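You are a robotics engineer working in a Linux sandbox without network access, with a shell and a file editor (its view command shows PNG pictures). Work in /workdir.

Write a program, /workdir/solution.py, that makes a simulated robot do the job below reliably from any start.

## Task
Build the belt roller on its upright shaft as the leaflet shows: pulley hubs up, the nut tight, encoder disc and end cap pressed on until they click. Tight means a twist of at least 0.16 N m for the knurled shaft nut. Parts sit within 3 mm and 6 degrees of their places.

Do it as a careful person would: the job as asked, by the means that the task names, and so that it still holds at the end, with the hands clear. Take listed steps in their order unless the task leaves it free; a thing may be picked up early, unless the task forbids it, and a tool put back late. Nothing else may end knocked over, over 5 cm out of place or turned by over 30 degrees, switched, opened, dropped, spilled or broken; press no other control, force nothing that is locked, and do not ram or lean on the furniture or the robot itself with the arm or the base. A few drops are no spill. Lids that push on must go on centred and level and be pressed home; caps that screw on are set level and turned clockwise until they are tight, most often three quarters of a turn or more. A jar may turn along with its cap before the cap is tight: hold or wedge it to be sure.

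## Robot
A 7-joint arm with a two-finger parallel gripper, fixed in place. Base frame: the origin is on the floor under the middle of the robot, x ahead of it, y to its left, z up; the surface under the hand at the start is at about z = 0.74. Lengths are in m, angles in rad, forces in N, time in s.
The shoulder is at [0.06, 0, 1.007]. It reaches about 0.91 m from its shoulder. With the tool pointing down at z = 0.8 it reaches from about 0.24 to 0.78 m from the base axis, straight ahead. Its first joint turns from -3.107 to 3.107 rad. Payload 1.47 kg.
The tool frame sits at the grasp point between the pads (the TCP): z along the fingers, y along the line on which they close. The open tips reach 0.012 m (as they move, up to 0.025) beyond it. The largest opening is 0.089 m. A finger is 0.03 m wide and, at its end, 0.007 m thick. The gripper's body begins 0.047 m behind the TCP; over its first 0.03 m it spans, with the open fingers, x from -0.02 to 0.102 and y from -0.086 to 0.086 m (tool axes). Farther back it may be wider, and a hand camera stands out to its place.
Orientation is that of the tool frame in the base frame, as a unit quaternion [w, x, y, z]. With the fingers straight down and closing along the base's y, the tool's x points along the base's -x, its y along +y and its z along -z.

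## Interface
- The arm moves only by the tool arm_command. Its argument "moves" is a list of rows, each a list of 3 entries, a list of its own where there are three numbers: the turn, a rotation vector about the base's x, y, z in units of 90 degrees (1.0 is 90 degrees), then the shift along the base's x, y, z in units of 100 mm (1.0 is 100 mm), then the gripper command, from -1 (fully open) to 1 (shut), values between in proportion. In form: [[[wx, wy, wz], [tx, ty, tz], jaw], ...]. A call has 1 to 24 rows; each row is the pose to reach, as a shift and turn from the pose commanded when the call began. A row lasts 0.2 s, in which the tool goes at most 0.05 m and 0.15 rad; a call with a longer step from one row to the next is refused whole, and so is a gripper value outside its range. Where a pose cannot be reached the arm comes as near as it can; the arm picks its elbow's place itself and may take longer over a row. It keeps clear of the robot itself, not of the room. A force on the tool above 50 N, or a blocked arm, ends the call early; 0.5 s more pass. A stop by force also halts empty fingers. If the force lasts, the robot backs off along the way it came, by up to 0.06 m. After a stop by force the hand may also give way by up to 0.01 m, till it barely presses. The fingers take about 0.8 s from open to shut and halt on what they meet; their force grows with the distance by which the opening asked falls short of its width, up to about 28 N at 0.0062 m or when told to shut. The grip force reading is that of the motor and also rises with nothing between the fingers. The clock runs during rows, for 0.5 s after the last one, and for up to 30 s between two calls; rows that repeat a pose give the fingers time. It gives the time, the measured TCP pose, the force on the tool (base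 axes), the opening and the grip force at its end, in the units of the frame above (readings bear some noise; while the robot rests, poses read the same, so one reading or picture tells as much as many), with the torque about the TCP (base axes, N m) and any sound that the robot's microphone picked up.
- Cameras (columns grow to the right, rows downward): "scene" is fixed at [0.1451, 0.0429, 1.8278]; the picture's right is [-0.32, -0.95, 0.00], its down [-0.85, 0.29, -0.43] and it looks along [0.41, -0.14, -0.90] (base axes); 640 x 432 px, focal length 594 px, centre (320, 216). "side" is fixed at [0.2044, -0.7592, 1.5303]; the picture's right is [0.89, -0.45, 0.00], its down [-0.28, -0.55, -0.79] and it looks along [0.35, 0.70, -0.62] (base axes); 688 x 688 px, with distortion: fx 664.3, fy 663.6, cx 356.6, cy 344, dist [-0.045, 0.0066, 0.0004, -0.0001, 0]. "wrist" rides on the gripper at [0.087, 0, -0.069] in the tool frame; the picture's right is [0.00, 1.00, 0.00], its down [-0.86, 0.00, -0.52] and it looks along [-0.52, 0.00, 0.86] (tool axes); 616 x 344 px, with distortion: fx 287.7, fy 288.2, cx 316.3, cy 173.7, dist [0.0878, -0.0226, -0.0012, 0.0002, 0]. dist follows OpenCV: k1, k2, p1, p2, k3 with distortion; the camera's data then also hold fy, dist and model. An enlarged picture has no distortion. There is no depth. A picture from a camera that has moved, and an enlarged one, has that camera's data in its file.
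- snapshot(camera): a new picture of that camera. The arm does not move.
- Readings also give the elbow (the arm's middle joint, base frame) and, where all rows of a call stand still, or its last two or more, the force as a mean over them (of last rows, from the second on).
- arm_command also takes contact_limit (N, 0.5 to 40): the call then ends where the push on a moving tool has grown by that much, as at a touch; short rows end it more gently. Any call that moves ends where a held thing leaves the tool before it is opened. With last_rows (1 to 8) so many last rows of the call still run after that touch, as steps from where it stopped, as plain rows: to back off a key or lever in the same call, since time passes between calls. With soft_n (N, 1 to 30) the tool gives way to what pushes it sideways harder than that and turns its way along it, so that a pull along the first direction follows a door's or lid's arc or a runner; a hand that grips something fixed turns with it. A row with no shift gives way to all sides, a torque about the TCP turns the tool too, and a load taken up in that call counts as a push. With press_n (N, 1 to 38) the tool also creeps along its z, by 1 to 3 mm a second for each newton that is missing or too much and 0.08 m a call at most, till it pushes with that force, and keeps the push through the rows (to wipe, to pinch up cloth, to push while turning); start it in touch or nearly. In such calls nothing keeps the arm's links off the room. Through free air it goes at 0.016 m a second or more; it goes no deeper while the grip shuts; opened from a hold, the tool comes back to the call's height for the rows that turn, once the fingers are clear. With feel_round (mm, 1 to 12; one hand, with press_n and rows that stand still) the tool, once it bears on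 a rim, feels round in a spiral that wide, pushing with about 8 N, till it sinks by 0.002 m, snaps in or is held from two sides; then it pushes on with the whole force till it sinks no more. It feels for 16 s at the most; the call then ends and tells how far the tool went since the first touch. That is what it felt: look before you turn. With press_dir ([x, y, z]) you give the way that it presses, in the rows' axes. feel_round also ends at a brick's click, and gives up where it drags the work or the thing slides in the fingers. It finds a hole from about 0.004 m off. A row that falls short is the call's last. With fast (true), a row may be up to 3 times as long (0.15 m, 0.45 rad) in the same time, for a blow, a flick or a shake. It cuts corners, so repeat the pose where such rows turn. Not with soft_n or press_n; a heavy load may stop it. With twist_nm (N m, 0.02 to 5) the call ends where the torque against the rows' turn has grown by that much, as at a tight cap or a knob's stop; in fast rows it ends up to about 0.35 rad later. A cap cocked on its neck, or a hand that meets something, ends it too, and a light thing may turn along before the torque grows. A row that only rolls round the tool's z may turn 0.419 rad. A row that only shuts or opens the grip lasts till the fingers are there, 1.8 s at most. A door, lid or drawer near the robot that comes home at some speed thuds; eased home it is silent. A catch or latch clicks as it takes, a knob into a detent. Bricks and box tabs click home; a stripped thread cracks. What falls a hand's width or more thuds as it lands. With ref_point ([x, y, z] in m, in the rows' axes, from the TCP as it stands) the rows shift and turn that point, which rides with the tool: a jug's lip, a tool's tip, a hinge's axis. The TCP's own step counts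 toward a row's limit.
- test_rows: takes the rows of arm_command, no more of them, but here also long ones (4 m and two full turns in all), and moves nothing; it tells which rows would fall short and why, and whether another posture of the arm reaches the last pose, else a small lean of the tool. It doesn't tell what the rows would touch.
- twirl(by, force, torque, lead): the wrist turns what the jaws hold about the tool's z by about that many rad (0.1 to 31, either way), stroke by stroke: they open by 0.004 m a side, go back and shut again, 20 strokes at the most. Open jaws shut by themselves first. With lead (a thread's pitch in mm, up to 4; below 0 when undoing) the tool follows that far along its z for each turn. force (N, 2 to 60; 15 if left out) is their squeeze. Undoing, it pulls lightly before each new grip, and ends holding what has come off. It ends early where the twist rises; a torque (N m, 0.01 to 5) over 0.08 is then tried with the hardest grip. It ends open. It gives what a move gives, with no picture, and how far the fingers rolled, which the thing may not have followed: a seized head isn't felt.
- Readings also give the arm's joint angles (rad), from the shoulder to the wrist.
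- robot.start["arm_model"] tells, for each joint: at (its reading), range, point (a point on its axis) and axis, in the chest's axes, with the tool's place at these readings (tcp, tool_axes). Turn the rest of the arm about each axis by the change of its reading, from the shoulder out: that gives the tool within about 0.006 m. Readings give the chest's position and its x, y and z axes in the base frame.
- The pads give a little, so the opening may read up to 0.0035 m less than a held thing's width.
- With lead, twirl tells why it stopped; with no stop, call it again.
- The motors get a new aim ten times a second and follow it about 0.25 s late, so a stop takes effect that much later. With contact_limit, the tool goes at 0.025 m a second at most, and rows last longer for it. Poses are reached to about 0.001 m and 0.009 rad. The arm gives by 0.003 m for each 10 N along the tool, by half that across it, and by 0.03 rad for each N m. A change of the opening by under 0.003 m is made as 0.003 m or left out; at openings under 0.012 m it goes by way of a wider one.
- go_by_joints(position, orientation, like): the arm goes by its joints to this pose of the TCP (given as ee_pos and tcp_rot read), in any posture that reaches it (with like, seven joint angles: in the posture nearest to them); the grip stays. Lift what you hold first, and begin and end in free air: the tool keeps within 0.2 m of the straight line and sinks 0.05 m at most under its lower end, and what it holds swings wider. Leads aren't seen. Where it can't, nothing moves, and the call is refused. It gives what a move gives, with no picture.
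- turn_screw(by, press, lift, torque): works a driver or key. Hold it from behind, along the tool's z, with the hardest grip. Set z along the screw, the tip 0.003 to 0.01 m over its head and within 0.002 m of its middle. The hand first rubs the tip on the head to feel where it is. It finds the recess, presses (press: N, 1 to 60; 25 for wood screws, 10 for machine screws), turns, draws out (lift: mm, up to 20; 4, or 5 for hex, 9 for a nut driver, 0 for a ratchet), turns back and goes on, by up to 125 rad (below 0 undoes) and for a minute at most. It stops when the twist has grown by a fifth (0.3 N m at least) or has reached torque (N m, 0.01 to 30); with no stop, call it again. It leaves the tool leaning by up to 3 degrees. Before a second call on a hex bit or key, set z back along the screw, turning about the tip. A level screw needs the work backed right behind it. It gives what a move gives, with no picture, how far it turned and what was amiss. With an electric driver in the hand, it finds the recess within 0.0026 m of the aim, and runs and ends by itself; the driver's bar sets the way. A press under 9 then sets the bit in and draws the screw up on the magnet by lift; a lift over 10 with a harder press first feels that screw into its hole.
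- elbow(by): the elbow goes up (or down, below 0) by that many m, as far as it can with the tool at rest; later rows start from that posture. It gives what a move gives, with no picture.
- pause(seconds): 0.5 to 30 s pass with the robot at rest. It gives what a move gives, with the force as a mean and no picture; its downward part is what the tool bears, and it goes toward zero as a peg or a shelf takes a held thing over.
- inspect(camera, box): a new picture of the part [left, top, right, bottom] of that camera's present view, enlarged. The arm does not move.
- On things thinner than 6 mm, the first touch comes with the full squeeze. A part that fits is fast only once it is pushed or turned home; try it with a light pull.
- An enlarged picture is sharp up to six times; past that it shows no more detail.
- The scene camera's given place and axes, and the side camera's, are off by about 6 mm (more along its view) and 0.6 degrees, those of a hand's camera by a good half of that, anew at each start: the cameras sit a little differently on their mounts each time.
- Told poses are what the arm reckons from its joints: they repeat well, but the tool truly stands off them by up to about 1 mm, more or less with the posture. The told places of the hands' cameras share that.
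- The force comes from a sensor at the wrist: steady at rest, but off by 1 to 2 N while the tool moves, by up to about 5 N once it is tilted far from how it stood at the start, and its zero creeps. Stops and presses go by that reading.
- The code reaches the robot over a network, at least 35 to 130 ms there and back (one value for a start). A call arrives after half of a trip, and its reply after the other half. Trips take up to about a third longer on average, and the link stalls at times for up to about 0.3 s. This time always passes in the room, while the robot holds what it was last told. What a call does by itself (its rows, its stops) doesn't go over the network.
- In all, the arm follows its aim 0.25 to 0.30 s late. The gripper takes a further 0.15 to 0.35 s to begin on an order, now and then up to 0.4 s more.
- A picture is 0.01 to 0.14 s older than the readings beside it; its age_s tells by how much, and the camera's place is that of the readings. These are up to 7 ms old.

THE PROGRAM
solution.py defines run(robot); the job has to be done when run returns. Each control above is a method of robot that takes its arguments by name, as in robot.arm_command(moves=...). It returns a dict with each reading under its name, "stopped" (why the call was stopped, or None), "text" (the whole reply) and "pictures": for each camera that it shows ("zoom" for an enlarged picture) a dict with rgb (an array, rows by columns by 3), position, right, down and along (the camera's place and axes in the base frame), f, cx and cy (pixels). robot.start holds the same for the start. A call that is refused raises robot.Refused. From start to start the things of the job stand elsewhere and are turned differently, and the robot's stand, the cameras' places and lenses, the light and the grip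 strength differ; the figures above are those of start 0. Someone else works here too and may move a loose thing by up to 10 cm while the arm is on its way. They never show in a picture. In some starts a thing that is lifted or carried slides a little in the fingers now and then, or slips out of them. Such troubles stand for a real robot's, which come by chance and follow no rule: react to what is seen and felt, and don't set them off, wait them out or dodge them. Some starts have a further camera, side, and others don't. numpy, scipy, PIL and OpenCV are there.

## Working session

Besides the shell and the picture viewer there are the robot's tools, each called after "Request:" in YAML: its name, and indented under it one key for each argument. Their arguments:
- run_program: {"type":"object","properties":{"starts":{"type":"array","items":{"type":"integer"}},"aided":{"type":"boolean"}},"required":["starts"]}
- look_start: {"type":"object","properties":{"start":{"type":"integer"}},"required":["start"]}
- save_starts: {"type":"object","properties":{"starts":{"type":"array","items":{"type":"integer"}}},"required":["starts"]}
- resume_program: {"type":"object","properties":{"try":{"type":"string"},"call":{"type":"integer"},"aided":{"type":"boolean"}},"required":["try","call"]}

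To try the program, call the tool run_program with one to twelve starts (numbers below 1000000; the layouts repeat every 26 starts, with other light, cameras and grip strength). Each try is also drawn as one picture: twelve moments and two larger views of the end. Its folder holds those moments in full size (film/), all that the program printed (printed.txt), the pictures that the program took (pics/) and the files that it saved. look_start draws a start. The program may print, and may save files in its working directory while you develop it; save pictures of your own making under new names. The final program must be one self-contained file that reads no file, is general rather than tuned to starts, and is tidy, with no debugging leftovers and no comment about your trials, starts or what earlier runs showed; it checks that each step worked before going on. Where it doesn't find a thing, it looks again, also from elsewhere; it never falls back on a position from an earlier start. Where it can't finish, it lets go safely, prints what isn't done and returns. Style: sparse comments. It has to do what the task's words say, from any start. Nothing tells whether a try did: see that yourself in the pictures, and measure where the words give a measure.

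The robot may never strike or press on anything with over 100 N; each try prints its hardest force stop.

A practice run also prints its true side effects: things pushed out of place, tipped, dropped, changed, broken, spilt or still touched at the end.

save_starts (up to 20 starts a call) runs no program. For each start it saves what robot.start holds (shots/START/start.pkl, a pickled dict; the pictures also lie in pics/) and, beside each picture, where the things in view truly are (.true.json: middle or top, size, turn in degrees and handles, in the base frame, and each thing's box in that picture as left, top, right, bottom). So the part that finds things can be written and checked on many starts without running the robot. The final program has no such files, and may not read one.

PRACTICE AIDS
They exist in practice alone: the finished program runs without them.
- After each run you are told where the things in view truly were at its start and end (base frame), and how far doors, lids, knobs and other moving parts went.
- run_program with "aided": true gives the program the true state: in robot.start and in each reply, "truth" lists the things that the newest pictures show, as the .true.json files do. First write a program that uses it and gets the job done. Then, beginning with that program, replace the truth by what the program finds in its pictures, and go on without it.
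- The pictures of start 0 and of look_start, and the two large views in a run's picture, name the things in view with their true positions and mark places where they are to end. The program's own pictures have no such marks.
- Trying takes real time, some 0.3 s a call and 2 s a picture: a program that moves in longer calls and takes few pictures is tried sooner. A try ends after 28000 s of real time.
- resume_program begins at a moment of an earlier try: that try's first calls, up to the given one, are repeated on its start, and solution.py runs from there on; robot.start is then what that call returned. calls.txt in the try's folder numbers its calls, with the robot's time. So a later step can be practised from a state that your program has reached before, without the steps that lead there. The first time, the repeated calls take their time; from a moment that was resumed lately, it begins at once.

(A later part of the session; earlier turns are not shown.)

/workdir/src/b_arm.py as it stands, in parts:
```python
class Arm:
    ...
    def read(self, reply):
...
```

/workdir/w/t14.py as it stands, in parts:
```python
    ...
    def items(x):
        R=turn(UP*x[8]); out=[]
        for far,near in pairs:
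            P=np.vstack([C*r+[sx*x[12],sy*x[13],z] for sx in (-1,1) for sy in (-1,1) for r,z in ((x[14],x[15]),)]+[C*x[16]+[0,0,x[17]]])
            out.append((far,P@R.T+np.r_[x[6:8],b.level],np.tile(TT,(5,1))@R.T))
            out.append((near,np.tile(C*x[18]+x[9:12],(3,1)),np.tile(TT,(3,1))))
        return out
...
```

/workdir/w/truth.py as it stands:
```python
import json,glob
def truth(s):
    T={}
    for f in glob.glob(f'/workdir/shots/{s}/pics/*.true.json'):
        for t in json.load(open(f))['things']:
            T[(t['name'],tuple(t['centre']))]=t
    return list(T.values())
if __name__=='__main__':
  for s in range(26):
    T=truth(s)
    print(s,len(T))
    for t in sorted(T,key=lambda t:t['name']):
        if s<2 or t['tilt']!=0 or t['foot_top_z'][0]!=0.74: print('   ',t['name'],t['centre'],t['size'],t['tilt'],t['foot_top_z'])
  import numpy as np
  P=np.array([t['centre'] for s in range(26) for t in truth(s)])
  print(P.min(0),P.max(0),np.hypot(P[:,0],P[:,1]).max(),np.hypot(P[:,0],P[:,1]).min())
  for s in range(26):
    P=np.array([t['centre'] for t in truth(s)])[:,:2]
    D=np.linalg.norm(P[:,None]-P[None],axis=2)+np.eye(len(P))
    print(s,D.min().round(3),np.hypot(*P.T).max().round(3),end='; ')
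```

```bash
cd /workdir && cat src/h_job.py; cat w/ed.py w/dry.py w/dev.py w/tr.py
```

```text
NUT_TWIST = 0.22


class Job(Scout):
    def __init__(self, robot):
        super().__init__(robot)
        self.held, self.grip = None, None
        self.tried_grips = []

    def prepare(self):
        self.bench = Bench()
        views = self.sweep(False)
        self.bench.find_fixtures(views)
        self.feel_level()
        self.calibrate()
        self.survey(views)

    def has_part(self):
        return self.held is not None and self.arm.opening > self.grip.width - 0.005

    def best_grip(self, part, to_shaft):
        """The best grip that is unlike those already tried at this place."""
        for grip in self.planner(part).grips(part, to_shaft):
            if not any(np.linalg.norm(part.p - p) < 0.005 and np.linalg.norm(turn_between(rot, grip.rot)) < 0.4
                       for p, rot in self.tried_grips):
                return grip
        return None

    def will_be_trapped(self, part):
        """Whether the growing stack would keep the fingers from a part."""
        future = copy.copy(self.bench)
        future.stack = ORDER[:len(ORDER) - 1 - ORDER[::-1].index(part.kind)]
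        return (np.linalg.norm((part.p - future.tip)[:2]) < 0.07
                and next(Planner(future, self.arm.model, part).grips(part, False), None) is None)

    def candidates(self, kind):
        """Parts to take, best first, and whether each goes to the shaft or only out of the way."""
        bench = self.bench
        yield from [(part, part.kind is kind) for part in bench.parts if self.will_be_trapped(part)]
        parts = sorted(bench.parts_of(kind), key=lambda part: getattr(self.best_grip(part, True), "cost", np.inf))
        yield from [(part, True) for part in parts]
        for part in parts:
            others = sorted(bench.parts, key=lambda other: np.linalg.norm(other.p - part.p))[1:]
            yield from [(other, False) for other in others if np.linalg.norm(other.p - part.p) < 0.07]

    def choose(self, kind):
        for part, to_shaft in self.candidates(kind):
            self.study(part)
            grip = self.best_grip(part, to_shaft)
            if grip:
                return part, grip
        raise Trouble(f"no {kind.name} is in sight that the fingers can get at")

    def pick(self, part, grip):
        arm, self.grip = self.arm, grip
        self.tried_grips.append((part.p, grip.rot))
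        arm.jaws(grip.width + 2 * JAW_GAP)
        self.go(grip.p + 0.045 * UP, grip.rot)
        view = self.camera.look(part.p, part.kind.radius + 0.008)
        p, seen = grip.p, self.sight(part, 0.004, view)
        if self.bench.behind_shaft(view.origin, part.placed(part.kind.shape.rings[0])).mean() < 0.3:
            if seen.score < 0.2:
                raise Trouble(f"the {part.kind.name} has moved")
            p = p + view.on_plane(view.project(seen.p), part.p[2]) - part.p
        self.step(p + 0.03 * UP, grip.rot)
        arm.settle(p + 0.03 * UP)
        if arm.move(p, grip.rot, step=0.004, contact_limit=4):
            if arm.p[2] > p[2] + 0.002:
                raise Trouble("the fingers met something on the way down")
            arm.rows(0.0006 * UP)
        held = Thing(part.kind, grip.held.p + arm.rot.T @ (p - arm.p) * [1, 0, 1], grip.held.rot)
        arm.jaws(0)
        if not -0.004 < arm.opening - grip.width < 0.002:
            self.let_go()
            raise Trouble(f"the fingers did not shut on the {part.kind.name} as planned")
        self.held = held
        self.bench.parts.remove(part)
        self.step(arm.p + 0.035 * UP, step=0.012)
        self.look_in_hand()
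        self.tried_grips.pop()

    def look_in_hand(self):
        arm, held, kind = self.arm, self.held, self.held.kind
        p, rot, hinge = arm.p + arm.rot @ held.p, arm.rot @ held.rot, arm.rot[:, 1]
        view = self.camera.look(p, kind.radius + 0.009)
        freedom = leeway(arm.rot.T * [[0.002], [0.0005], [0.002]], [0.08 * hinge])
        guesses = []
        for angle in (0, 0.2, -0.2, 0.4, -0.4, 0.65, -0.65):
            tilted = turn(hinge * angle) @ rot
            start = seek(kind.shape, p, tilted, view, 0.007)[0]
            guesses.append(Thing(kind, *fit(kind.shape, start, tilted, [view], freedom, [8, 6, 4, 2, 1, 1, 0, 0])))
            guesses[-1].score -= 0.05 * abs(angle)
        seen = max(guesses, key=lambda guess: guess.score)
        if seen.score < 0.12 or not self.has_part():
            raise Trouble(f"the {kind.name} is not seen in the hand")
        self.held = Thing(kind, arm.rot.T @ (seen.p - arm.p), arm.rot.T @ seen.rot, seen.score)

    def let_go(self):
        self.arm.jaws(max(self.arm.opening, self.grip.width) + 2 * JAW_GAP)
        self.held = None

    def set_down(self):
        arm, held, planner = self.arm, self.held, self.planner()
        spot = self.bench.free_spot()
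        as_it_is = 0, spot + UP * 0.04, tool_axes(arm.model.azimuth(spot))
        _, p, rot = next(planner.settings(held, self.grip.width), as_it_is)
        self.go(p + 0.025 * UP, rot, held)
        arm.rows(-0.05 * UP, step=0.003, contact_limit=3)
        self.bench.parts.append(Thing(held.kind, arm.p + arm.rot @ held.p, arm.rot @ held.rot))
        self.let_go()
        self.step(arm.p + 0.045 * UP, step=0.015)

    def hover(self):
        """Brings the held part over the shaft, upright. Gives the lowest height that its middle may go to."""
        for _ in range(3):
            held = self.held
            _, rot, low = next(self.planner().threadings(held, self.grip.width), (0, None, None))
            if rot is None:
                break
            above = self.bench.tip + UP * (held.kind.height / 2 + 0.012)
            if np.linalg.norm(self.arm.p + self.arm.rot @ held.p - above) < 0.02:
                self.step(above - rot @ held.p, rot)
            else:
                self.go(above - rot @ held.p, rot, held)
            self.look_in_hand()
            if np.linalg.norm(self.held.p - held.p) < 0.0015 and degrees_between(self.held.axis, held.axis) < 3:
                rot = frame_on(rot @ self.held.axis).T @ rot
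                self.step(above - 0.007 * UP - rot @ self.held.p, rot)
                self.arm.settle(above - 0.007 * UP, self.held.p)
                return low
        raise Trouble(f"the {self.held.kind.name} does not sit well in the hand")

    def thread(self):
        arm, tip = self.arm, self.bench.tip
        low = self.hover()
        kind, point = self.held.kind, self.held.p
        if low < self.bench.rest_for(kind) + kind.height / 2 + 0.001:
            low -= 0.002
        top, zero, line, stops = arm.p[2], arm.force, tip.copy(), 0
        while stops < 4 and self.has_part():
            at, push = arm.p + arm.rot @ point, arm.force - zero
            if at[2] < low + 0.001 or at[2] < low + 0.0045 and (stops or push[2] > 1.5):
                break
            line += np.clip(push * 0.00012, -0.0008, 0.0008)
            shift = (line - at) * [0.6, 0.6, 0] - UP * min(at[2] - low, 0.024)
            stop, before = arm.rows(shift, step=0.004, dwell=2, contact_limit=5), at[2]
            stuck = (arm.p + arm.rot @ point)[2] > before - 0.002
            stops = stops + 1 if stop or stuck else 0
        depth = tip[2] - (arm.p + arm.rot @ point)[2] + kind.height / 2
        if self.has_part() and depth < HANGS.get(kind, 0.03) - 0.003:
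            self.step(np.r_[arm.p[:2], top + 0.007], step=0.01)
            raise Trouble(f"the {kind.name} did not go onto the shaft")
        self.let_go()
        self.step(np.r_[arm.p[:2], top + 0.01], step=0.02)

    def is_on_shaft(self, kind, bottom):
        """Whether a part is seen on the shaft at this height."""
        part = Thing(kind, np.r_[self.bench.tip[:2], bottom + kind.height / 2], np.eye(3))
        for view in itertools.islice(self.close_views(part, 1), 2):
            seen = self.sight(part, 0.002, view)
            ray = seen.p - view.origin
            share = (part.p - view.origin)[:2] @ ray[:2] / (ray[:2] @ ray[:2])
            self.rise = view.origin[2] + share * ray[2] - part.p[2]
            if seen.score > 0.25 and abs(self.rise) < 0.004 and self.bench.has_its_colour(seen, [view]):
                return True
        return False

    def straddle(self, width, tips):
        """Lowers the fingers round the shaft till their tips are at this height."""
        arm, tip = self.arm, self.bench.tip
        arm.jaws(width)
        above = np.r_[tip[:2], max(tip[2], tips) + tip_reach(width) + 0.012]
        self.go(above, tool_axes(arm.model.azimuth(tip)))
        arm.settle(above)
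        self.step(np.r_[tip[:2], tips + tip_reach(width)], step=0.004, contact_limit=5)

    def withdraw(self, width):
        self.arm.jaws(width)
        self.step(np.r_[self.arm.p[:2], self.bench.tip[2] + 0.05], step=0.015)

    def tighten(self):
        arm, seat = self.arm, self.bench.seat()
        self.straddle(0.042, seat + 0.0075)
        start = arm.p
        for _ in range(6):
            if arm.call("twirl", by=31, force=15, torque=NUT_TWIST, lead=1.75):
                break
            arm.width = 0.042
            self.step(start)
        arm.jaws(0)
        before = arm.rot
        stop = arm.rows((0, 0, 0), -0.3 * UP, twist_nm=NUT_TWIST)
        tight = stop and np.linalg.norm(turn_between(before, arm.rot)) < 0.2
        self.withdraw(0.042)
        if not tight:
            raise Trouble("the nut is not tight")
        if not self.is_on_shaft(NUT, seat):
            self.straddle(0.042, seat + 0.0075)
            arm.call("twirl", by=-8, force=30, lead=-1.75)
            self.withdraw(0.042)
            raise Trouble("the nut jammed before it reached the bearing")

    def has_clicked(self):
        return any("snap" in sound for sound in self.arm.sounds)

    def press_home(self):
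        """Presses harder and harder till the part clicks."""
        arm, zero = self.arm, self.arm.force[2]
        for force in (12, 22, 30, 38):
            if not self.has_clicked():
                arm.rows((0, 0, 0), dwell=8, press_n=force, soft_n=1)
        for _ in range(12):
            if self.has_clicked() or arm.force[2] - zero > 46 or arm.rows(-0.001 * UP, dwell=3):
                break
        arm.rows((0, 0, 0), dwell=8, press_n=1, soft_n=1)

    def press_disc(self):
        self.straddle(0.025, self.bench.rest_for(DISC) + 0.0045)
        self.arm.jaws(0)
        self.press_home()
        self.withdraw(0.025)
        if not self.has_clicked():
            raise Trouble("the encoder disc did not click")

    def press_cap(self):
        self.straddle(0, self.bench.rest_for(CAP) + CAP.height + 0.002)
        self.press_home()
        self.arm.rows(0.03 * UP, step=0.015)
        if not self.has_clicked():
            raise Trouble("the end cap did not click")

    def free_hand(self):
        try:
            if self.has_part():
                self.set_down()
        except Trouble:
            if self.has_part():
                self.arm.rows(-0.3 * UP, step=0.004, contact_limit=3)
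                self.let_go()
        self.held = None

    def add(self, kind):
        rest = self.bench.rest_for(kind)
        for _ in range(10):
            try:
                self.pick(*self.choose(kind))
                if not self.grip.direct:
                    self.set_down()
                    continue
                self.thread()
            except Trouble as trouble:
                print("Trying again:", trouble)
                self.free_hand()
            if np.linalg.norm((self.arm.p - self.bench.tip)[:2]) < 0.05 and self.is_on_shaft(kind, rest):
                return
            self.survey()
        raise Trouble(f"the {kind.name} is not on the shaft")

    def persist(self, action):
        for tries_left in (2, 1, 0):
            try:
                return action()
            except Trouble as trouble:
                if not tries_left:
                    raise
                print("Trying again:", trouble)

    def build(self):
        self.persist(self.prepare)
        finishes = {NUT: self.tighten, DISC: self.press_disc, CAP: self.press_cap}
        for kind in ORDER:
            self.arm.sounds.clear()
            self.add(kind)
            if kind in finishes:
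                self.persist(finishes[kind])
            self.bench.stack.append(kind)
def sub(f,a,b,n=None):
    f='/workdir/'+f; s=open(f).read(); assert a in s,(f,a); open(f,'w').write(s.replace(a,b) if n is None else s.replace(a,b,n))
def between(f,a,b,new):
    f='/workdir/'+f; s=open(f).read(); i=s.index(a); j=s.index(b,i) if b else len(s); open(f,'w').write(s[:i]+new+s[j:])
exec(open('w/dev.py').read())
import os
np.set_printoptions(legacy='1.25')
NAMES={'ball bearing':BEARING,'short spacer':SHORT,'long spacer':LONG,'belt pulley':PULLEY,'knurled shaft nut':NUT,'encoder disc':DISC,'shaft end cap':CAP}
KN={k.name:k for k in KINDS}
START=pickle.load(open('shots/0/start.pkl','rb'))
class FakeArm:
    def __init__(s):
        s.model=Kinematics(START); s.p,s.rot=READY; s.q=s.model.solve(*READY); s.opening=s.width=FULL_OPENING; s.path=[]
    def move(s,p,rot=None,**k):
        rot=s.rot if rot is None else rot; sp=turn_between(s.rot,rot)
        for f in np.linspace(0,1,12)[1:]:
            q=s.model.solve(s.p+f*(p-s.p),turn(f*sp)@s.rot,s.q)
            if q is not None: s.q=q
        s.p,s.rot=p,rot; s.path.append(p)
    def jaws(s,w): s.width=s.opening=w
class FakeCam(Cam0):
    def __init__(s,e=None):
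        Cam0.__init__(s,e); w=START['pictures']['wrist']; R=Rotation.from_quat(np.roll(START['tcp_rot'],-1)).as_matrix()
        s.place=R.T@(np.array(w['position'])-START['ee_pos']); s.axes=np.array([w[k] for k in ('right','down','along')])@R
    def look(s,*a): return None
def load(path,cls=None):
    d=pickle.load(open(path+'/log.pkl','rb'))
    s=(cls or Scout).__new__(cls or Scout); s.camera=FakeCam(); s.bench=b=Bench(); b.level=d['level']; s.arm=FakeArm()
    V=[View(p,s.camera) for p in d['survey']]; b.find_fixtures(V)
    s.adjust([[View(p,s.camera) for p in q] for q in d['pairs']]); b.find_fixtures(V)
    return s,b,V,d
def layout(path): return int(path.split('start')[1])%26
import pickle,glob,json,time,sys
sys.path.insert(0,'/workdir/w')
for f in sorted(glob.glob('/workdir/src/[a-y]_*.py')): exec(compile(open(f).read(),f,'exec'))
from truth import truth
np.set_printoptions(precision=4,suppress=True,linewidth=170)
class Cam0:
    def __init__(s,e=None): s.error=np.zeros(6) if e is None else np.array(e)
def draw(view,items,z=3,box=None,gamma=0.6):
    im=view.rgb; x0=y0=0
    if box is not None:
        x0,y0,x1,y1=[int(b) for b in box]
        im=cv2.getRectSubPix(im,(x1-x0,y1-y0),((x0+x1-1)/2,(y0+y1-1)/2))
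    im=(255*(im/255.)**gamma).astype(np.uint8)
    im=cv2.resize(im,None,fx=z,fy=z,interpolation=cv2.INTER_CUBIC)
    for shape,p,rot in items:
        for u,v in edge_terms(shape,p,rot,view)[0]:
            cv2.circle(im,(int(((u-x0+0.5)*z-0.5)*16),int(((v-y0+0.5)*z-0.5)*16)),14,(255,0,255),-1,cv2.LINE_AA,4)
    return im
def crop(view,shape,p,rot,half=0.024,size=400):
    u,v=view.project(p); h=int(half*view.scale(p))+1
    im=draw(view,[(shape,p,rot)],size/(2*h),[int(u)-h,int(v)-h,int(u)+h,int(v)+h])
    return cv2.resize(im,(size,size))
def sheet(ims,cols,out='/workdir/w/a.png'):
    ims=list(ims)
    while len(ims)%cols: ims.append(np.zeros_like(ims[0]))
    cv2.imwrite(out,np.vstack([np.hstack(ims[i:i+cols]) for i in range(0,len(ims),cols)])[...,::-1])
# compact digest of traces
import sys,re,os,glob
def nums(s): return [float(x) for x in re.findall(r'-?\d+\.?\d*(?:e-?\d+)?',s)]
for path in [p for a in sys.argv[1:] for p in sorted(glob.glob(f"/workdir/runs/{int(a):03d}_*") if int(a)<100 else glob.glob(f"/workdir/runs/*_start{a}"))[(0 if int(a)<100 else -1):]]:
    print('==',os.path.basename(path),'layout',int(path.split('start')[1])%26)
    out=[];cur=None;mins={}
    def low(k,v): mins[k]=min(mins.get(k,9),v)
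    for l in open(path+'/trace.txt'):
        l=l.strip(); n=l.split()[0][1:]; t=l.split('] ',1)[1].strip()
        t=re.sub(r'\s+',' ',t).replace('arm_command ','').replace('stopped in row','row')
        t=re.sub(r'the force on the tool changed.*?(?= heard|$)','TOUCH',t)
        if t.startswith('study'):
            cur=t.split(' [')[0][6:]; sc,tilt=nums(t.split('score')[1])[:2]; low('study',sc); mv=nums(t.split('moved')[1])[:3]
            if tilt>5 or max(map(abs,mv))>3 or sc<0.4: out.append(f'{n} {t}')
        elif t.startswith('sight'):
            v=nums(t); low('sight',v[0])
            if v[0]<0.3 or max(map(abs,v[1:3]))>1.2: out.append(f'{n} {cur} {t}')
        elif t.startswith('in hand'):
            v=nums(t); low('hand',v[0])
            if v[0]<0.2 or max(abs(a-b) for a,b in zip(v[1:4],v[5:8]))>2.5 or abs(v[4]-v[8])>5 or 'False' in t and False: out.append(f'{n} {cur} {t.split(" q ")[0]}')
        elif t.startswith('on shaft'):
            v=nums(t.split(cur)[-1]) if cur else []
            if not v or abs(v[0])>1.7: out.append(f'{n} {t}')
        elif t.startswith('hover'):
            if nums(t)[1]>72: out.append(f'{n} {cur} {t}')
        elif t.startswith(('settled','elbow','calibrated')):
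            if t.startswith('calibrated') and 'all' in os.environ.get('V',''): out.append(t)
        elif t.startswith('parts'):
            v=nums(t)
            if v[0]!=v[1] or int(n)>90: out.append(f'{n} {t}')
        elif t.startswith("{'contact_limit'"):
            f=nums(t.split(' F ')[1])[:3]
            if 'heard' in t or 'left' in t or 'TOUCH' in t and int(n)>45 and not (cur in('nut','encoder disc','end cap') and ': 5}' in t) or max(map(abs,f))>6: out.append(f'{n} {cur} {t}')
        elif t.startswith("{'press_n'"):
            if 'heard' in t: mins[cur[:7]]=nums(t)[0]
        elif t.startswith('twirl'): mins['twirls']=mins.get('twirls',0)+1; mins['nutz']=nums(t.split('}')[1])[2]
        elif t.startswith("{'twist_nm'") and 'torque grew' in t: mins['tight']=1
        elif t.startswith('TROUBLE'):
            if not out or out[-1].split(' ',4)[-1]!=t.split(' ',3)[-1]: out.append(f'{n} {t}')
        elif t.startswith('end'): mins['end']=l.split(']')[0][1:]+' '+t[4:]
        else: out.append(f'{n} {cur} {t}')
    lim=int(os.environ.get('N',22))
    for o in out[:lim]: print('  ',o[:200])
    if len(out)>lim: print('   ...',len(out)-lim,'more')
    print('  ',mins)
```

```bash
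cd /workdir && N=40 python w/tr.py 131 132 133 134 135 136 | cut -c1-210; cat w/t28.py w/t29.py w/t21.py
```

```text
== 030_start131 layout 1
   237 pulley {} [ 0.623 -0.0897 0.9652] [60.7 34.9] F [-0.3 -0.2 0.5] open 0.0 row 5: the held thing left the tool; the commanded pose is heard: thud
   237 TROUBLE in hover row 5: the held thing left the tool; the commanded pose is now the measured one
   265 parts 10 of 10 []
   286 pulley in hand 0.37 [ 0.5 0.1 30.1] -0.2 planned [ 0. 0. 27.5] 0.0 w 0.021 open 0.0203 direct True cost 1.6
   288 pulley in hand 0.35 [ 0.3 -0. 30.2] -0.1 planned [ 0. 0. 27.5] 0.0 w 0.021 open 0.0203 direct True cost 1.6
   293 pulley {'contact_limit': 5} [ 0.684 -0.0554 0.9562] [-0.1 0.5] F [-0.4 0.1 -0.3] open 0.0203 row 4: TOUCH
   294 pulley {'contact_limit': 5} [ 0.6839 -0.0552 0.9558] [-0. 0.3] F [-0.4 0.1 -0.1] open 0.0203 row 3: TOUCH
   353 pulley {} [0.6186 0.0036 0.8048] [ 65.8 -58.5] F [-0.4 -0.1 0.1] open 0.0 row 7: the held thing left the tool; the commanded pose is
   353 TROUBLE in hover row 7: the held thing left the tool; the commanded pose is now the measured one
   382 parts 8 of 8 [('pulley', [0.604, 0.085, 0.751], 0.42, 15)]
   420 study pulley [0.6033 0.0838 0.7513] moved [-0.4 -1.2 -0. ] score 0.50 tilt 15
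   480 pulley {'contact_limit': 5} [ 0.6815 -0.0487 0.979 ] [-0.8 0.4] F [-1. -1.1 -0.5] open 0.0203 row 4: TOUCH
   481 pulley {'contact_limit': 5} [ 0.6815 -0.0488 0.9789] [-0.8 0.5] F [-1.8 -0.8 -1.1] open 0.0203 row 3: TOUCH
   482 pulley {'contact_limit': 5} [ 0.6816 -0.0487 0.9793] [-0.8 0.3] F [-0.6 -0.8 -0.5] open 0.0203 row 3: TOUCH
   483 pulley {'contact_limit': 5} [ 0.6814 -0.0487 0.9787] [-0.7 0.3] F [-0.7 -0.9 -0.7] open 0.0203 row 3: TOUCH
   484 TROUBLE in thread the pulley did not go onto the shaft
   490 pulley {'contact_limit': 3} [ 0.4945 -0.0593 0.7778] [183.9 -0.3] F [-0.9 0.6 0. ] open 0.0203 row 10: TOUCH
   492 pulley set down pulley [ 0.5002 -0.0546 0.7469]
   520 parts 6 of 6 []
   552 pulley {'contact_limit': 5} [ 0.6841 -0.0551 0.9289] [0.2 0.1] F [-4. -0.4 1.6] open 0.0207 row 4: TOUCH
   591 on shaft short spacer -2.5
   641 nut in hand 0.30 [ 1.2 -0. 26.8] 4.2 planned [ 4.5 0. 23.7] 0.0 w 0.030 open 0.0293 direct True cost 0.4
   648 nut in hand 0.29 [ 1.5 -0.2 26.7] 4.3 planned [ 4.5 0. 23.7] 0.0 w 0.030 open 0.0293 direct True cost 0.4
   650 TROUBLE in hover the nut does not sit well in the hand
   655 nut {'contact_limit': 3} [ 0.4949 -0.1282 0.7695] [184.2 74.9] F [-1.1 0.2 0.4] open 0.0293 row 10: TOUCH
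   657 nut set down nut [ 0.4999 -0.1297 0.7458]
   685 parts 3 of 3 []
   700 nut in hand 0.33 [-3.4 -0.1 25.7] -4.6 planned [ 0. 0. 23.7] 0.0 w 0.030 open 0.0289 direct True cost 0.1
   706 nut in hand 0.30 [-3.1 -0. 26.5] 2.6 planned [ 0. 0. 23.7] 0.0 w 0.030 open 0.0289 direct True cost 0.1
   708 TROUBLE in hover the nut does not sit well in the hand
   713 nut {'contact_limit': 3} [ 0.5014 -0.0508 0.7696] [183.4 -4.4] F [-0.7 -0.1 -0.7] open 0.0289 row 11: TOUCH
   715 nut set down nut [ 0.5007 -0.0505 0.7448]
   743 parts 3 of 3 []
   760 nut {} [ 0.6142 -0.055 0.9174] [70. 0.2] F [-0.6 0.2 -0.1] open 0.0 row 4: the held thing left the tool; the commanded pose is heard: thud
   760 TROUBLE in hover row 4: the held thing left the tool; the commanded pose is now the measured one
   788 parts 3 of 3 []
   {'study': 0.45, 'sight': 0.38, 'hand': 0.26, 'twirls': 3, 'nutz': 0.9574, 'tight': 1, 'encoder': 38.0, 'end cap': 30.0, 'end': '935 1535s cpu 184'}
== 030_start132 layout 2
   308 pulley {'contact_limit': 5} [0.6351 0.0942 0.9542] [0.1 0.3] F [-0.1 0.9 -0.7] open 0.0206 row 4: TOUCH
   309 pulley {'contact_limit': 5} [0.6351 0.0941 0.9535] [0.1 0.4] F [ 0.3 0.5 -1.4] open 0.0206 row 3: TOUCH
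   355 study pulley [0.6475 0.1611 0.755 ] moved [0.2 0.5 0.2] score 0.43 tilt 30
   392 study short spacer [0.606 0.0201 0.7493] moved [-0. 0.2 -0. ] score 0.44 tilt 90
   {'study': 0.43, 'sight': 0.3, 'hand': 0.24, 'twirls': 3, 'nutz': 0.959, 'tight': 1, 'encoder': 30.0, 'end cap': 12.0, 'end': '589 1009s cpu 81'}
== 030_start133 layout 3
   108 bearing sight 0.26 [-0.2 2. 0. ]
   404 study short spacer [ 0.7371 -0.2823 0.7494] moved [-0.5 0. -0.2] score 0.53 tilt 39
   442 bearing sight 0.64 [0. 1.3 0. ]
   546 TROUBLE in thread the encoder disc did not go onto the shaft
   551 encoder disc {'contact_limit': 3} [0.4599 0.0001 0.7712] [179.5 50. ] F [-0.2 -0.3 0.4] open 0.0156 row 10: TOUCH
   553 encoder disc set down encoder disc [ 0.4555 -0.0048 0.7457]
   581 parts 2 of 2 []
   {'study': 0.43, 'sight': 0.26, 'hand': 0.21, 'twirls': 3, 'nutz': 0.959, 'tight': 1, 'encoder': 30.0, 'end cap': 22.0, 'end': '668 1114s cpu 93'}
== 030_start134 layout 4
   89 bearing in hand 0.54 [-13. 0.1 23.4] 50.4 planned [-13.5 0. 23.2] 45.0 w 0.028 open 0.0268 direct True cost 2.7
   116 study short spacer [ 0.5159 -0.3822 0.7486] moved [ 0.2 -0.1 0. ] score 0.56 tilt 34
   427 short spacer {'contact_limit': 5} [ 0.6901 -0.0558 0.9679] [-0.4 0.4] F [-0.1 0.5 0.4] open 0.0187 row 4: TOUCH
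   428 short spacer {'contact_limit': 5} [ 0.6904 -0.0558 0.9683] [-0.7 0.4] F [-0.4 0.2 0.7] open 0.0187 row 3: TOUCH
   429 short spacer {'contact_limit': 5} [ 0.6901 -0.0559 0.9679] [-0.4 0.5] F [-0.1 0.4 0.5] open 0.0187 row 3: TOUCH
   430 short spacer {'contact_limit': 5} [ 0.6902 -0.0559 0.9681] [-0.5 0.5] F [0.3 0.3 0.4] open 0.0187 row 3: TOUCH
   431 TROUBLE in thread the short spacer did not go onto the shaft
   437 short spacer {'contact_limit': 3} [ 0.4652 -0.0701 0.7662] [224.5 14.2] F [0. 0.4 1.5] open 0.0187 row 11: TOUCH
   439 short spacer set down short spacer [ 0.4599 -0.0691 0.7443]
   467 parts 5 of 5 []
   557 nut in hand 0.32 [-4.2 -0.1 26.2] -4.6 planned [ 0. 0. 23.7] 0.0 w 0.030 open 0.0292 direct True cost 0.1
   559 nut in hand 0.30 [-5.7 0.5 28.6] 3.7 planned [ 0. 0. 23.7] 0.0 w 0.030 open 0.0292 direct True cost 0.1
   561 TROUBLE in hover the nut does not sit well in the hand
   566 nut {'contact_limit': 3} [ 0.5171 -0.1108 0.77 ] [168.5 55.7] F [0.1 0.1 0.9] open 0.0292 row 11: TOUCH
   568 nut set down nut [ 0.5159 -0.1105 0.7453]
   596 parts 3 of 3 []
   617 nut in hand 0.32 [-3.9 0.1 26.6] -4.2 planned [ 0. 0. 23.7] 0.0 w 0.030 open 0.0292 direct True cost 0.1
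   619 nut in hand 0.29 [-4.8 0.3 28.9] 3.9 planned [ 0. 0. 23.7] 0.0 w 0.030 open 0.0292 direct True cost 0.1
   621 nut in hand 0.32 [-8.8 -0.1 32.3] 6.0 planned [ 0. 0. 23.7] 0.0 w 0.030 open 0.0292 direct True cost 0.1
   621 TROUBLE in hover the nut does not sit well in the hand
   627 nut {'contact_limit': 3} [ 0.4963 -0.0409 0.7706] [193.2 -14.4] F [-0.2 0.6 0. ] open 0.0292 row 13: TOUCH
   629 nut set down nut [ 0.4912 -0.0404 0.7375]
   657 parts 3 of 3 []
   704 on shaft nut 2.3
   732 TROUBLE in thread the encoder disc did not go onto the shaft
   737 encoder disc {'contact_limit': 3} [ 0.4909 -0.1151 0.7689] [193.7 60. ] F [-0.2 0.9 0.3] open 0.0157 row 10: TOUCH
   739 encoder disc set down encoder disc [ 0.4907 -0.1149 0.7451]
   767 parts 2 of 2 []
   798 TROUBLE in thread the encoder disc did not go onto the shaft
   803 encoder disc {'contact_limit': 3} [ 0.5002 -0.0353 0.7684] [184. -19.7] F [0.1 1. 0.3] open 0.0157 row 11: TOUCH
   805 encoder disc set down encoder disc [ 0.5004 -0.0352 0.7456]
   833 parts 2 of 2 [('end cap', [0.636, -0.441, 0.748], 0.71, 171)]
   901 TROUBLE in thread the end cap did not go onto the shaft
   906 end cap {'contact_limit': 3} [ 0.4969 -0.1171 0.7697] [184.1 60.1] F [0. 0.6 0.8] open 0.016 row 11: TOUCH
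   908 end cap set down end cap [ 0.5002 -0.1149 0.7464]
   936 parts 1 of 1 []
   965 TROUBLE in thread the end cap did not go onto the shaft
   970 end cap {'contact_limit': 3} [ 0.4918 -0.0452 0.7698] [193.5 -9.7] F [0.1 0.5 0.7] open 0.0157 row 11: TOUCH
   972 end cap set down end cap [ 0.4909 -0.0451 0.7461]
   1000 parts 1 of 1 []
   {'study': 0.51, 'sight': 0.35, 'hand': 0.29, 'twirls': 3, 'nutz': 0.958, 'tight': 1, 'encoder': 22.0, 'end cap': 22.0, 'end': '1044 1645s cpu 156'}
== 030_start135 layout 5
   200 pulley {} [0.4345 0.2154 0.8143] [ 196.5 -119.4] F [-0.1 0. 1.2] open 0.0 row 4: the held thing left the tool; the commanded pose is
   200 TROUBLE in pick row 4: the held thing left the tool; the commanded pose is now the measured one
   228 parts 11 of 11 [('pulley', [0.56, 0.405, 0.755], 0.31, 28)]
   284 pulley {'contact_limit': 5} [0.6356 0.095 0.9765] [-0.6 -0.3] F [ 0. -0.7 0.4] open 0.0207 row 4: TOUCH
   286 pulley {'contact_limit': 5} [0.6346 0.0946 0.9362] [0.4 0.1] F [-0.4 -0.6 1. ] open 0.0207 row 7: TOUCH
   361 on shaft pulley 1.8
   403 study pulley [0.5594 0.4054 0.7547] moved [-0.5 -0.1 0. ] score 0.45 tilt 28
   488 bearing {'contact_limit': 5} [0.6362 0.0947 0.9536] [-0.6 0.1] F [ 0. -1.5 0.4] open 0.0281 row 8: TOUCH
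   557 encoder disc sight 0.29 [-0.1 0. 0. ]
   565 encoder disc {} [0.5755 0.1997 1.0083] [ 60.7 -104.4] F [ 0.1 -1.7 0.4] open 0.0 row 7: the held thing left the tool; the commanded pose is heard: thud
   565 TROUBLE in hover row 7: the held thing left the tool; the commanded pose is now the measured one
   593 parts 2 of 2 []
   603 encoder disc sight 0.27 [-0.1 -0.2 0. ]
   {'study': 0.45, 'sight': 0.27, 'hand': 0.27, 'twirls': 3, 'nutz': 0.9576, 'tight': 1, 'encoder': 38.0, 'end cap': 22.0, 'end': '687 1208s cpu 124'}
== 030_start136 layout 6
   280 long spacer {'contact_limit': 5} [ 0.6359 -0.1053 0.9809] [-0.9 -0.1] F [-0.1 0.1 -0.6] open 0.0208 row 4: TOUCH
   289 on shaft long spacer 2.4
   308 pulley in hand 0.18 [-7.3 -0.1 33.8] 4.3 planned [ 0. 0. 27.5] 0.0 w 0.021 open 0.0205 direct True cost 1.4
   314 pulley in hand 0.19 [-8.6 -0.1 34.9] 4.5 planned [ 0. 0. 27.5] 0.0 w 0.021 open 0.0205 direct True cost 1.4
   316 pulley in hand 0.20 [-8.8 -0.2 35. ] 4.9 planned [ 0. 0. 27.5] 0.0 w 0.021 open 0.0205 direct True cost 1.4
   321 pulley {'contact_limit': 5} [ 0.6406 -0.1079 1.0011] [-0.1 -0.2] F [-0.4 0.4 -0.8] open 0.0205 row 6: TOUCH
   322 pulley {'contact_limit': 5} [ 0.6406 -0.1081 1.0009] [-0.1 0. ] F [-0.2 0.2 -0.7] open 0.0205 row 3: TOUCH
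   323 pulley {'contact_limit': 5} [ 0.6407 -0.1081 1.0009] [-0.2 0. ] F [-0.1 0.3 -0.3] open 0.0205 row 3: TOUCH
   324 pulley {'contact_limit': 5} [ 0.6406 -0.1082 1.0008] [-0.2 0.2] F [-0.5 0.8 -0.4] open 0.0205 row 3: TOUCH
   325 TROUBLE in thread the pulley did not go onto the shaft
   331 pulley {'contact_limit': 3} [ 0.5417 -0.0415 0.7753] [ 99. -64.8] F [ 0. 0.5 -0.1] open 0.0205 row 13: TOUCH
   333 pulley set down pulley [ 0.5361 -0.0408 0.7397]
   361 parts 8 of 8 []
   419 pulley {'contact_limit': 5} [ 0.6361 -0.1053 0.9752] [-0.4 0.1] F [-0.4 0.7 -1.1] open 0.0205 row 5: TOUCH
   421 pulley {'contact_limit': 5} [ 0.6352 -0.1053 0.9495] [0.5 0.1] F [-0.3 0.6 -0.7] open 0.0205 row 3: TOUCH
   422 pulley {'contact_limit': 5} [ 0.6351 -0.1053 0.9457] [0.6 0. ] F [-1. 0.8 -0.6] open 0.0205 row 3: TOUCH
   582 on shaft nut 2.4
   {'study': 0.49, 'sight': 0.34, 'hand': 0.18, 'twirls': 3, 'nutz': 0.9579, 'tight': 1, 'encoder': 22.0, 'end cap': 22.0, 'end': '674 1160s cpu 129'}
exec(open('w/dry.py').read())
sec=[(4.6, 0), (20, 0), (20, 3), (8, 3), (8, 11.6), (7.6, 12), (4.6, 12), (4, 11.3), (4, 0.7)]
def groups(r,views):
    o=[]
    for c in [(4, 0.7), (20, 0), (20, 3), (14.9, 3), (19,3),(8, 3), (7.6, 12), (4.6, 12),(4,11.3)]:
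        sh=Turned(sec,[c]*4,6); sh.walls=[]; o.append(edge_score(sh,r.p,r.rot,views))
    for c in (15.5,16.2,17,17.6,18.3):
        sh=Turned(sec,[(0.1,6)],6,[(c,3)]); sh.walls=[]; sh.rings=(sh.rings[0][:0],sh.rings[1][:0]); o.append(edge_score(sh,r.p,r.rot,views))
    return np.round(o,2)
print('       (4,.7) (20,0) (20,3) 14.9 19 (8,3) 7.6 4.6 4 | stripes')
for path in sys.argv[1:]:
    s,b,V,d=load(path); t=[t for t in truth(layout(path)) if 'disc' in t['name']][0]
    p=np.array(t['centre']); near=b.views_of(p,V); r=b.recognise(DISC,p,near,0.01,1)
    print(path[-3:],groups(r,near),round(near[0].scale(p)/1000,1))
    for name,p,rot,pics in [c for c in d.get('close',[]) if c[0]=='encoder disc'][:1]:
        views=[View(x,s.camera) for x in pics]; r=b.recognise(DISC,p,views,0.01,1); print('close',groups(r,views))
exec(open('w/dry.py').read())
ims=[]
for st in (131,133,134,136):
    d=pickle.load(open(sorted(glob.glob(f'runs/*_start{st}'))[-1]+'/log.pkl','rb')); cam=Cam0(d['error'])
    h=[h for h in d['hand'] if h[0]=='nut'][1]; v=View(h[7],cam); p=h[1]+h[2]@h[3]
    ims.append(crop(v,Drawn([ring(0.0001,0)]),p,np.eye(3),0.02,380))
    S=[x for x in d['sight'] if x[0]=='nut'][-1]; v=View(S[3],cam); ims.append(crop(v,Drawn([ring(0.0001,0)]),S[1],np.eye(3),0.02,380))
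sheet(ims[::2]+ims[1::2],4)
exec(open('w/dry.py').read())
ims=[]
for a in sys.argv[1:]:
  st,name,ks=a.split(':'); d=pickle.load(open(sorted(glob.glob(f'runs/*_start{st}'))[-1]+'/log.pkl','rb'))
  cam=Cam0(d['error']); H=[h for h in d['hand'] if h[0].startswith(name)]
  for k in ks.split(','):
    nm,p,rot,gp,gr,hp,hr,pic,op=H[int(k)]; v=View(pic,cam)
    print(nm,(hp*1000).round(1),(gp*1000).round(1))
    ims.append(crop(v,KN[nm].shape,p+rot@hp,rot@hr,0.024,380))
sheet(ims,4)
```

```bash
cd /workdir && python w/t29.py && cp w/a.png w/b.png && python w/t21.py 136:pulley:4,5,6,7 134:nut:0,1,2,3
```

```text
pulley [-15.2  -0.1  27. ] [-16.1   0.   27.3]
pulley [-0.5  0.1 28.2] [ 0.   0.  27.5]
pulley [-0.6  0.  28.4] [ 0.   0.  27.5]
pulley [-7.3 -0.1 33.8] [ 0.   0.  27.5]
nut [-0.8 -0.1 23.9] [ 0.   0.  23.7]
nut [-4.2 -0.1 26.2] [ 0.   0.  23.7]
nut [-5.7  0.5 28.6] [ 0.   0.  23.7]
nut [-1.7 -0.1 24.7] [ 0.   0.  23.7]
```

View /workdir/w/b.png

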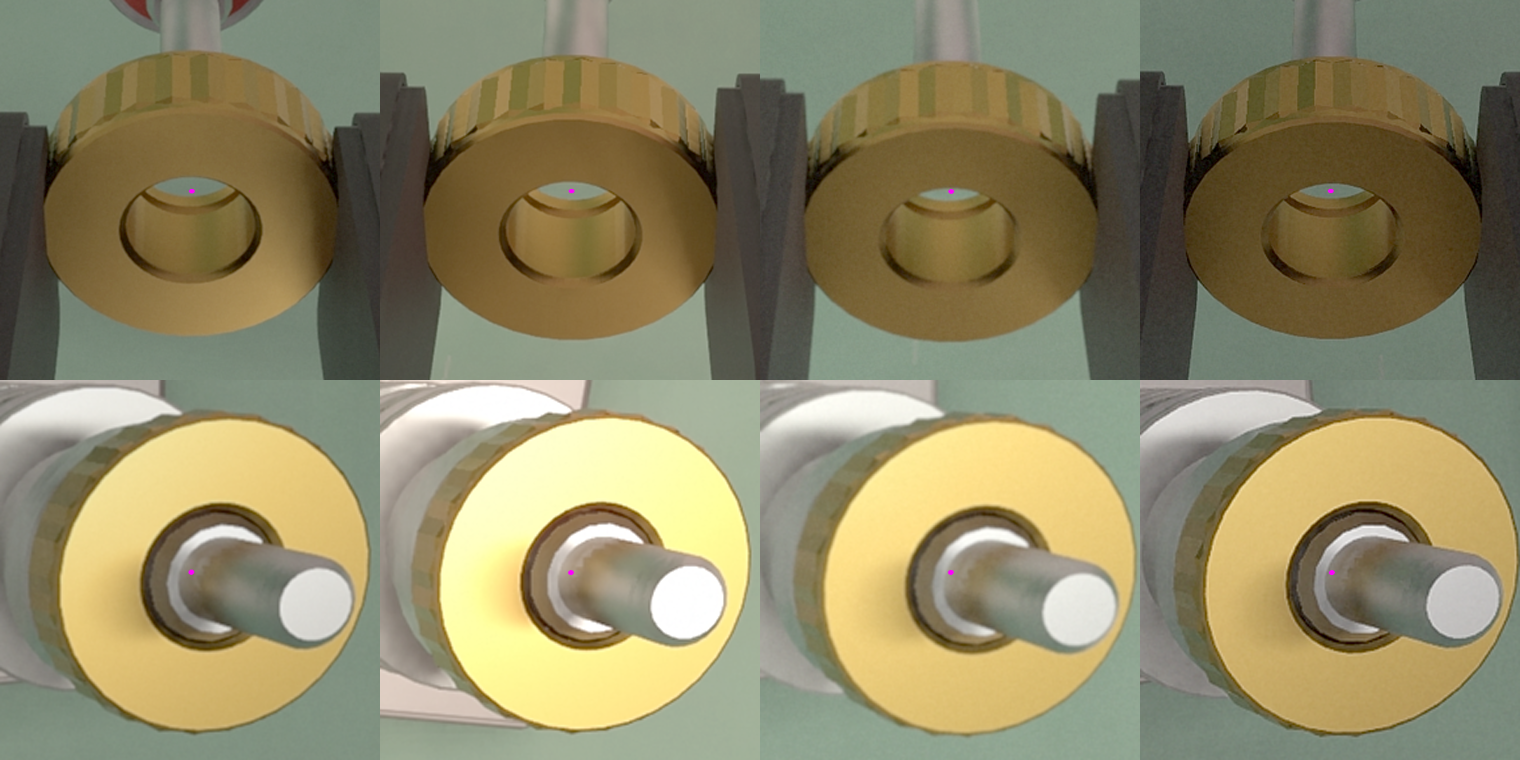

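View /workdir/w/a.png

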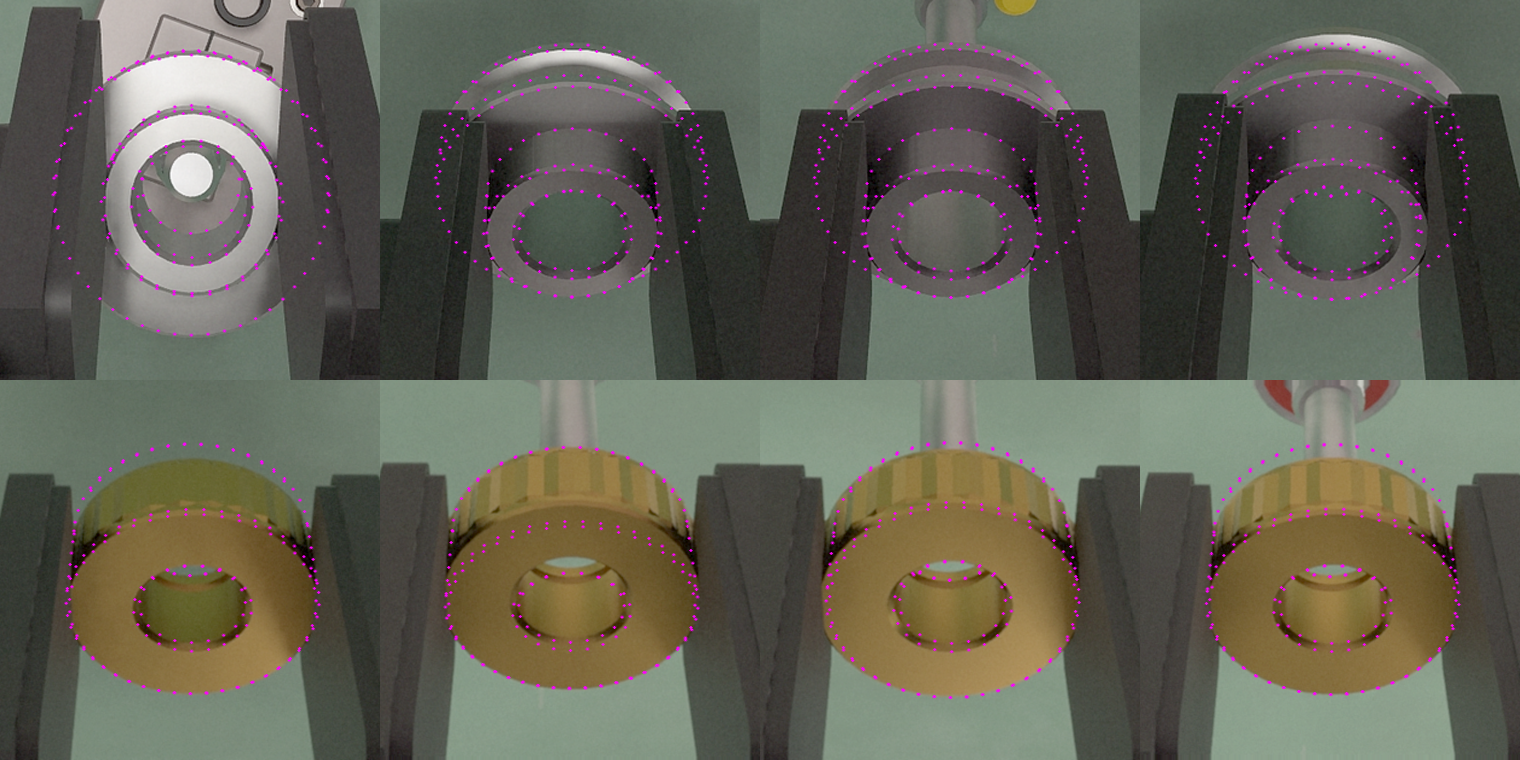

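```bash
cd /workdir && cat w/truth.py | head -40; python - <<'E'
exec(open('w/dry.py').read())
for L in range(26):
    t=[t for t in truth(L) if 'nut' in t['name']][0]
    print(L,{k:(np.round(v,3).tolist() if not isinstance(v,str) else v) for k,v in t.items() if k!='name'})
E
ls runs | tail -60 | tr '\n' ' '
```

```text
import json,glob
def truth(s):
    T={}
    for f in glob.glob(f'/workdir/shots/{s}/pics/*.true.json'):
        for t in json.load(open(f))['things']:
            T[(t['name'],tuple(t['centre']))]=t
    return list(T.values())
if __name__=='__main__':
  for s in range(26):
    T=truth(s)
    print(s,len(T))
    for t in sorted(T,key=lambda t:t['name']):
        if s<2 or t['tilt']!=0 or t['foot_top_z'][0]!=0.74: print('   ',t['name'],t['centre'],t['size'],t['tilt'],t['foot_top_z'])
  import numpy as np
  P=np.array([t['centre'] for s in range(26) for t in truth(s)])
  print(P.min(0),P.max(0),np.hypot(P[:,0],P[:,1]).max(),np.hypot(P[:,0],P[:,1]).min())
  for s in range(26):
    P=np.array([t['centre'] for t in truth(s)])[:,:2]
    D=np.linalg.norm(P[:,None]-P[None],axis=2)+np.eye(len(P))
    print(s,D.min().round(3),np.hypot(*P.T).max().round(3),end='; ')
0 {'centre': [0.723, -0.129, 0.746], 'size': [0.03, 0.03, 0.013], 'yaw': 4.0, 'tilt': 0, 'foot_top_z': [0.74, 0.753], 'box': [304, 178, 319, 193]}
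1 {'centre': [0.679, -0.146, 0.746], 'size': [0.03, 0.03, 0.013], 'yaw': -177.0, 'tilt': 0, 'foot_top_z': [0.74, 0.753], 'box': [355, 165, 370, 180]}
2 {'centre': [0.457, -0.037, 0.746], 'size': [0.03, 0.03, 0.013], 'yaw': 20.0, 'tilt': 0, 'foot_top_z': [0.74, 0.753], 'box': [269, 171, 284, 187]}
3 {'centre': [0.466, -0.14, 0.746], 'size': [0.03, 0.03, 0.013], 'yaw': -179.0, 'tilt': 0, 'foot_top_z': [0.74, 0.753], 'box': [368, 235, 381, 248]}
4 {'centre': [0.497, 0.0, 0.746], 'size': [0.03, 0.03, 0.013], 'yaw': -13.0, 'tilt': 0, 'foot_top_z': [0.74, 0.753], 'box': [307, 273, 322, 288]}
5 {'centre': [0.531, -0.187, 0.746], 'size': [0.03, 0.03, 0.013], 'yaw': -86.0, 'tilt': 0, 'foot_top_z': [0.74, 0.753], 'box': [194, 198, 209, 213]}
6 {'centre': [0.54, -0.162, 0.746], 'size': [0.03, 0.03, 0.013], 'yaw': 101.0, 'tilt': 0, 'foot_top_z': [0.74, 0.753], 'box': [331, 237, 344, 250]}
7 {'centre': [0.534, 0.165, 0.746], 'size': [0.03, 0.03, 0.013], 'yaw': 66.0, 'tilt': 0, 'foot_top_z': [0.74, 0.753], 'box': [324, 232, 337, 245]}
8 {'centre': [0.589, -0.056, 0.753], 'size': [0.03, 0.03, 0.013], 'yaw': -19.0, 'tilt': 49, 'foot_top_z': [0.735, 0.771], 'box': [314, 208, 329, 223]}
9 {'centre': [0.768, -0.133, 0.746], 'size': [0.03, 0.03, 0.013], 'yaw': -120.0, 'tilt': 0, 'foot_top_z': [0.74, 0.753], 'box': [227, 250, 242, 264]}
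10 {'centre': [0.497, -0.112, 0.746], 'size': [0.03, 0.03, 0.013], 'yaw': 136.0, 'tilt': 0, 'foot_top_z': [0.74, 0.753], 'box': [290, 274, 305, 290]}
11 {'centre': [0.504, -0.215, 0.746], 'size': [0.03, 0.03, 0.013], 'yaw': 131.0, 'tilt': 0, 'foot_top_z': [0.74, 0.753], 'box': [420, 257, 436, 273]}
12 {'centre': [0.429, -0.026, 0.746], 'size': [0.03, 0.03, 0.013], 'yaw': 119.0, 'tilt': 0, 'foot_top_z': [0.74, 0.753], 'box': [317, 304, 333, 321]}
13 {'centre': [0.566, -0.141, 0.754], 'size': [0.03, 0.03, 0.013], 'yaw': -174.0, 'tilt': 0, 'foot_top_z': [0.748, 0.761], 'box': [339, 269, 355, 284]}
14 {'centre': [0.605, -0.129, 0.746], 'size': [0.03, 0.03, 0.013], 'yaw': 135.0, 'tilt': 0, 'foot_top_z': [0.74, 0.753], 'box': [364, 196, 379, 211]}
15 {'centre': [0.628, -0.106, 0.754], 'size': [0.03, 0.03, 0.013], 'yaw': 30.0, 'tilt': 0, 'foot_top_z': [0.748, 0.761], 'box': [305, 140, 318, 153]}
16 {'centre': [0.454, -0.288, 0.746], 'size': [0.03, 0.03, 0.013], 'yaw': 54.0, 'tilt': 0, 'foot_top_z': [0.74, 0.753], 'box': [406, 335, 423, 352]}
17 {'centre': [0.738, -0.026, 0.746], 'size': [0.03, 0.03, 0.013], 'yaw': -159.0, 'tilt': 0, 'foot_top_z': [0.74, 0.753], 'box': [343, 144, 356, 158]}
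18 {'centre': [0.689, -0.001, 0.754], 'size': [0.03, 0.03, 0.013], 'yaw': 178.0, 'tilt': 0, 'foot_top_z': [0.748, 0.761], 'box': [363, 296, 376, 309]}
19 {'centre': [0.557, -0.104, 0.748], 'size': [0.03, 0.03, 0.013], 'yaw': -137.0, 'tilt': 14, 'foot_top_z': [0.737, 0.76], 'box': [371, 251, 386, 266]}
20 {'centre': [0.484, -0.164, 0.746], 'size': [0.03, 0.03, 0.013], 'yaw': 32.0, 'tilt': 0, 'foot_top_z': [0.74, 0.753], 'box': [262, 175, 277, 191]}
21 {'centre': [0.734, 0.023, 0.746], 'size': [0.03, 0.03, 0.013], 'yaw': -86.0, 'tilt': 0, 'foot_top_z': [0.74, 0.753], 'box': [329, 124, 342, 138]}
22 {'centre': [0.558, -0.283, 0.746], 'size': [0.03, 0.03, 0.013], 'yaw': -138.0, 'tilt': 0, 'foot_top_z': [0.74, 0.753], 'box': [248, 101, 261, 114]}
23 {'centre': [0.698, -0.421, 0.746], 'size': [0.03, 0.03, 0.013], 'yaw': -51.0, 'tilt': 0, 'foot_top_z': [0.74, 0.753], 'box': [411, 118, 425, 132]}
24 {'centre': [0.554, -0.137, 0.746], 'size': [0.03, 0.03, 0.013], 'yaw': -115.0, 'tilt': 0, 'foot_top_z': [0.74, 0.753], 'box': [370, 261, 386, 278]}
25 {'centre': [0.595, -0.212, 0.746], 'size': [0.03, 0.03, 0.013], 'yaw': -102.0, 'tilt': 0, 'foot_top_z': [0.74, 0.753], 'box': [353, 245, 368, 261]}
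003_start0 004_start0 005_start0 006_start0 007_start0 008_start28 008_start34 008_start44 008_start45 009_start44 010_start0 011_start0 012_start0 013_start0 014_start0 015_start0 016_start0 017_start0 018_start0 019_start0 020_start0 021_start52 021_start54 021_start57 021_start60 021_start61 021_start63 021_start66 021_start68 021_start71 021_start73 021_start75 021_start77 022_start0 022_start27 023_start0 023_start27 023_start29 024_start80 024_start86 024_start89 024_start91 024_start97 024_start99 025_start104 026_start104 027_start104 028_start104 029_start0 030_start131 030_start132 030_start133 030_start134 030_start135 030_start136 
```

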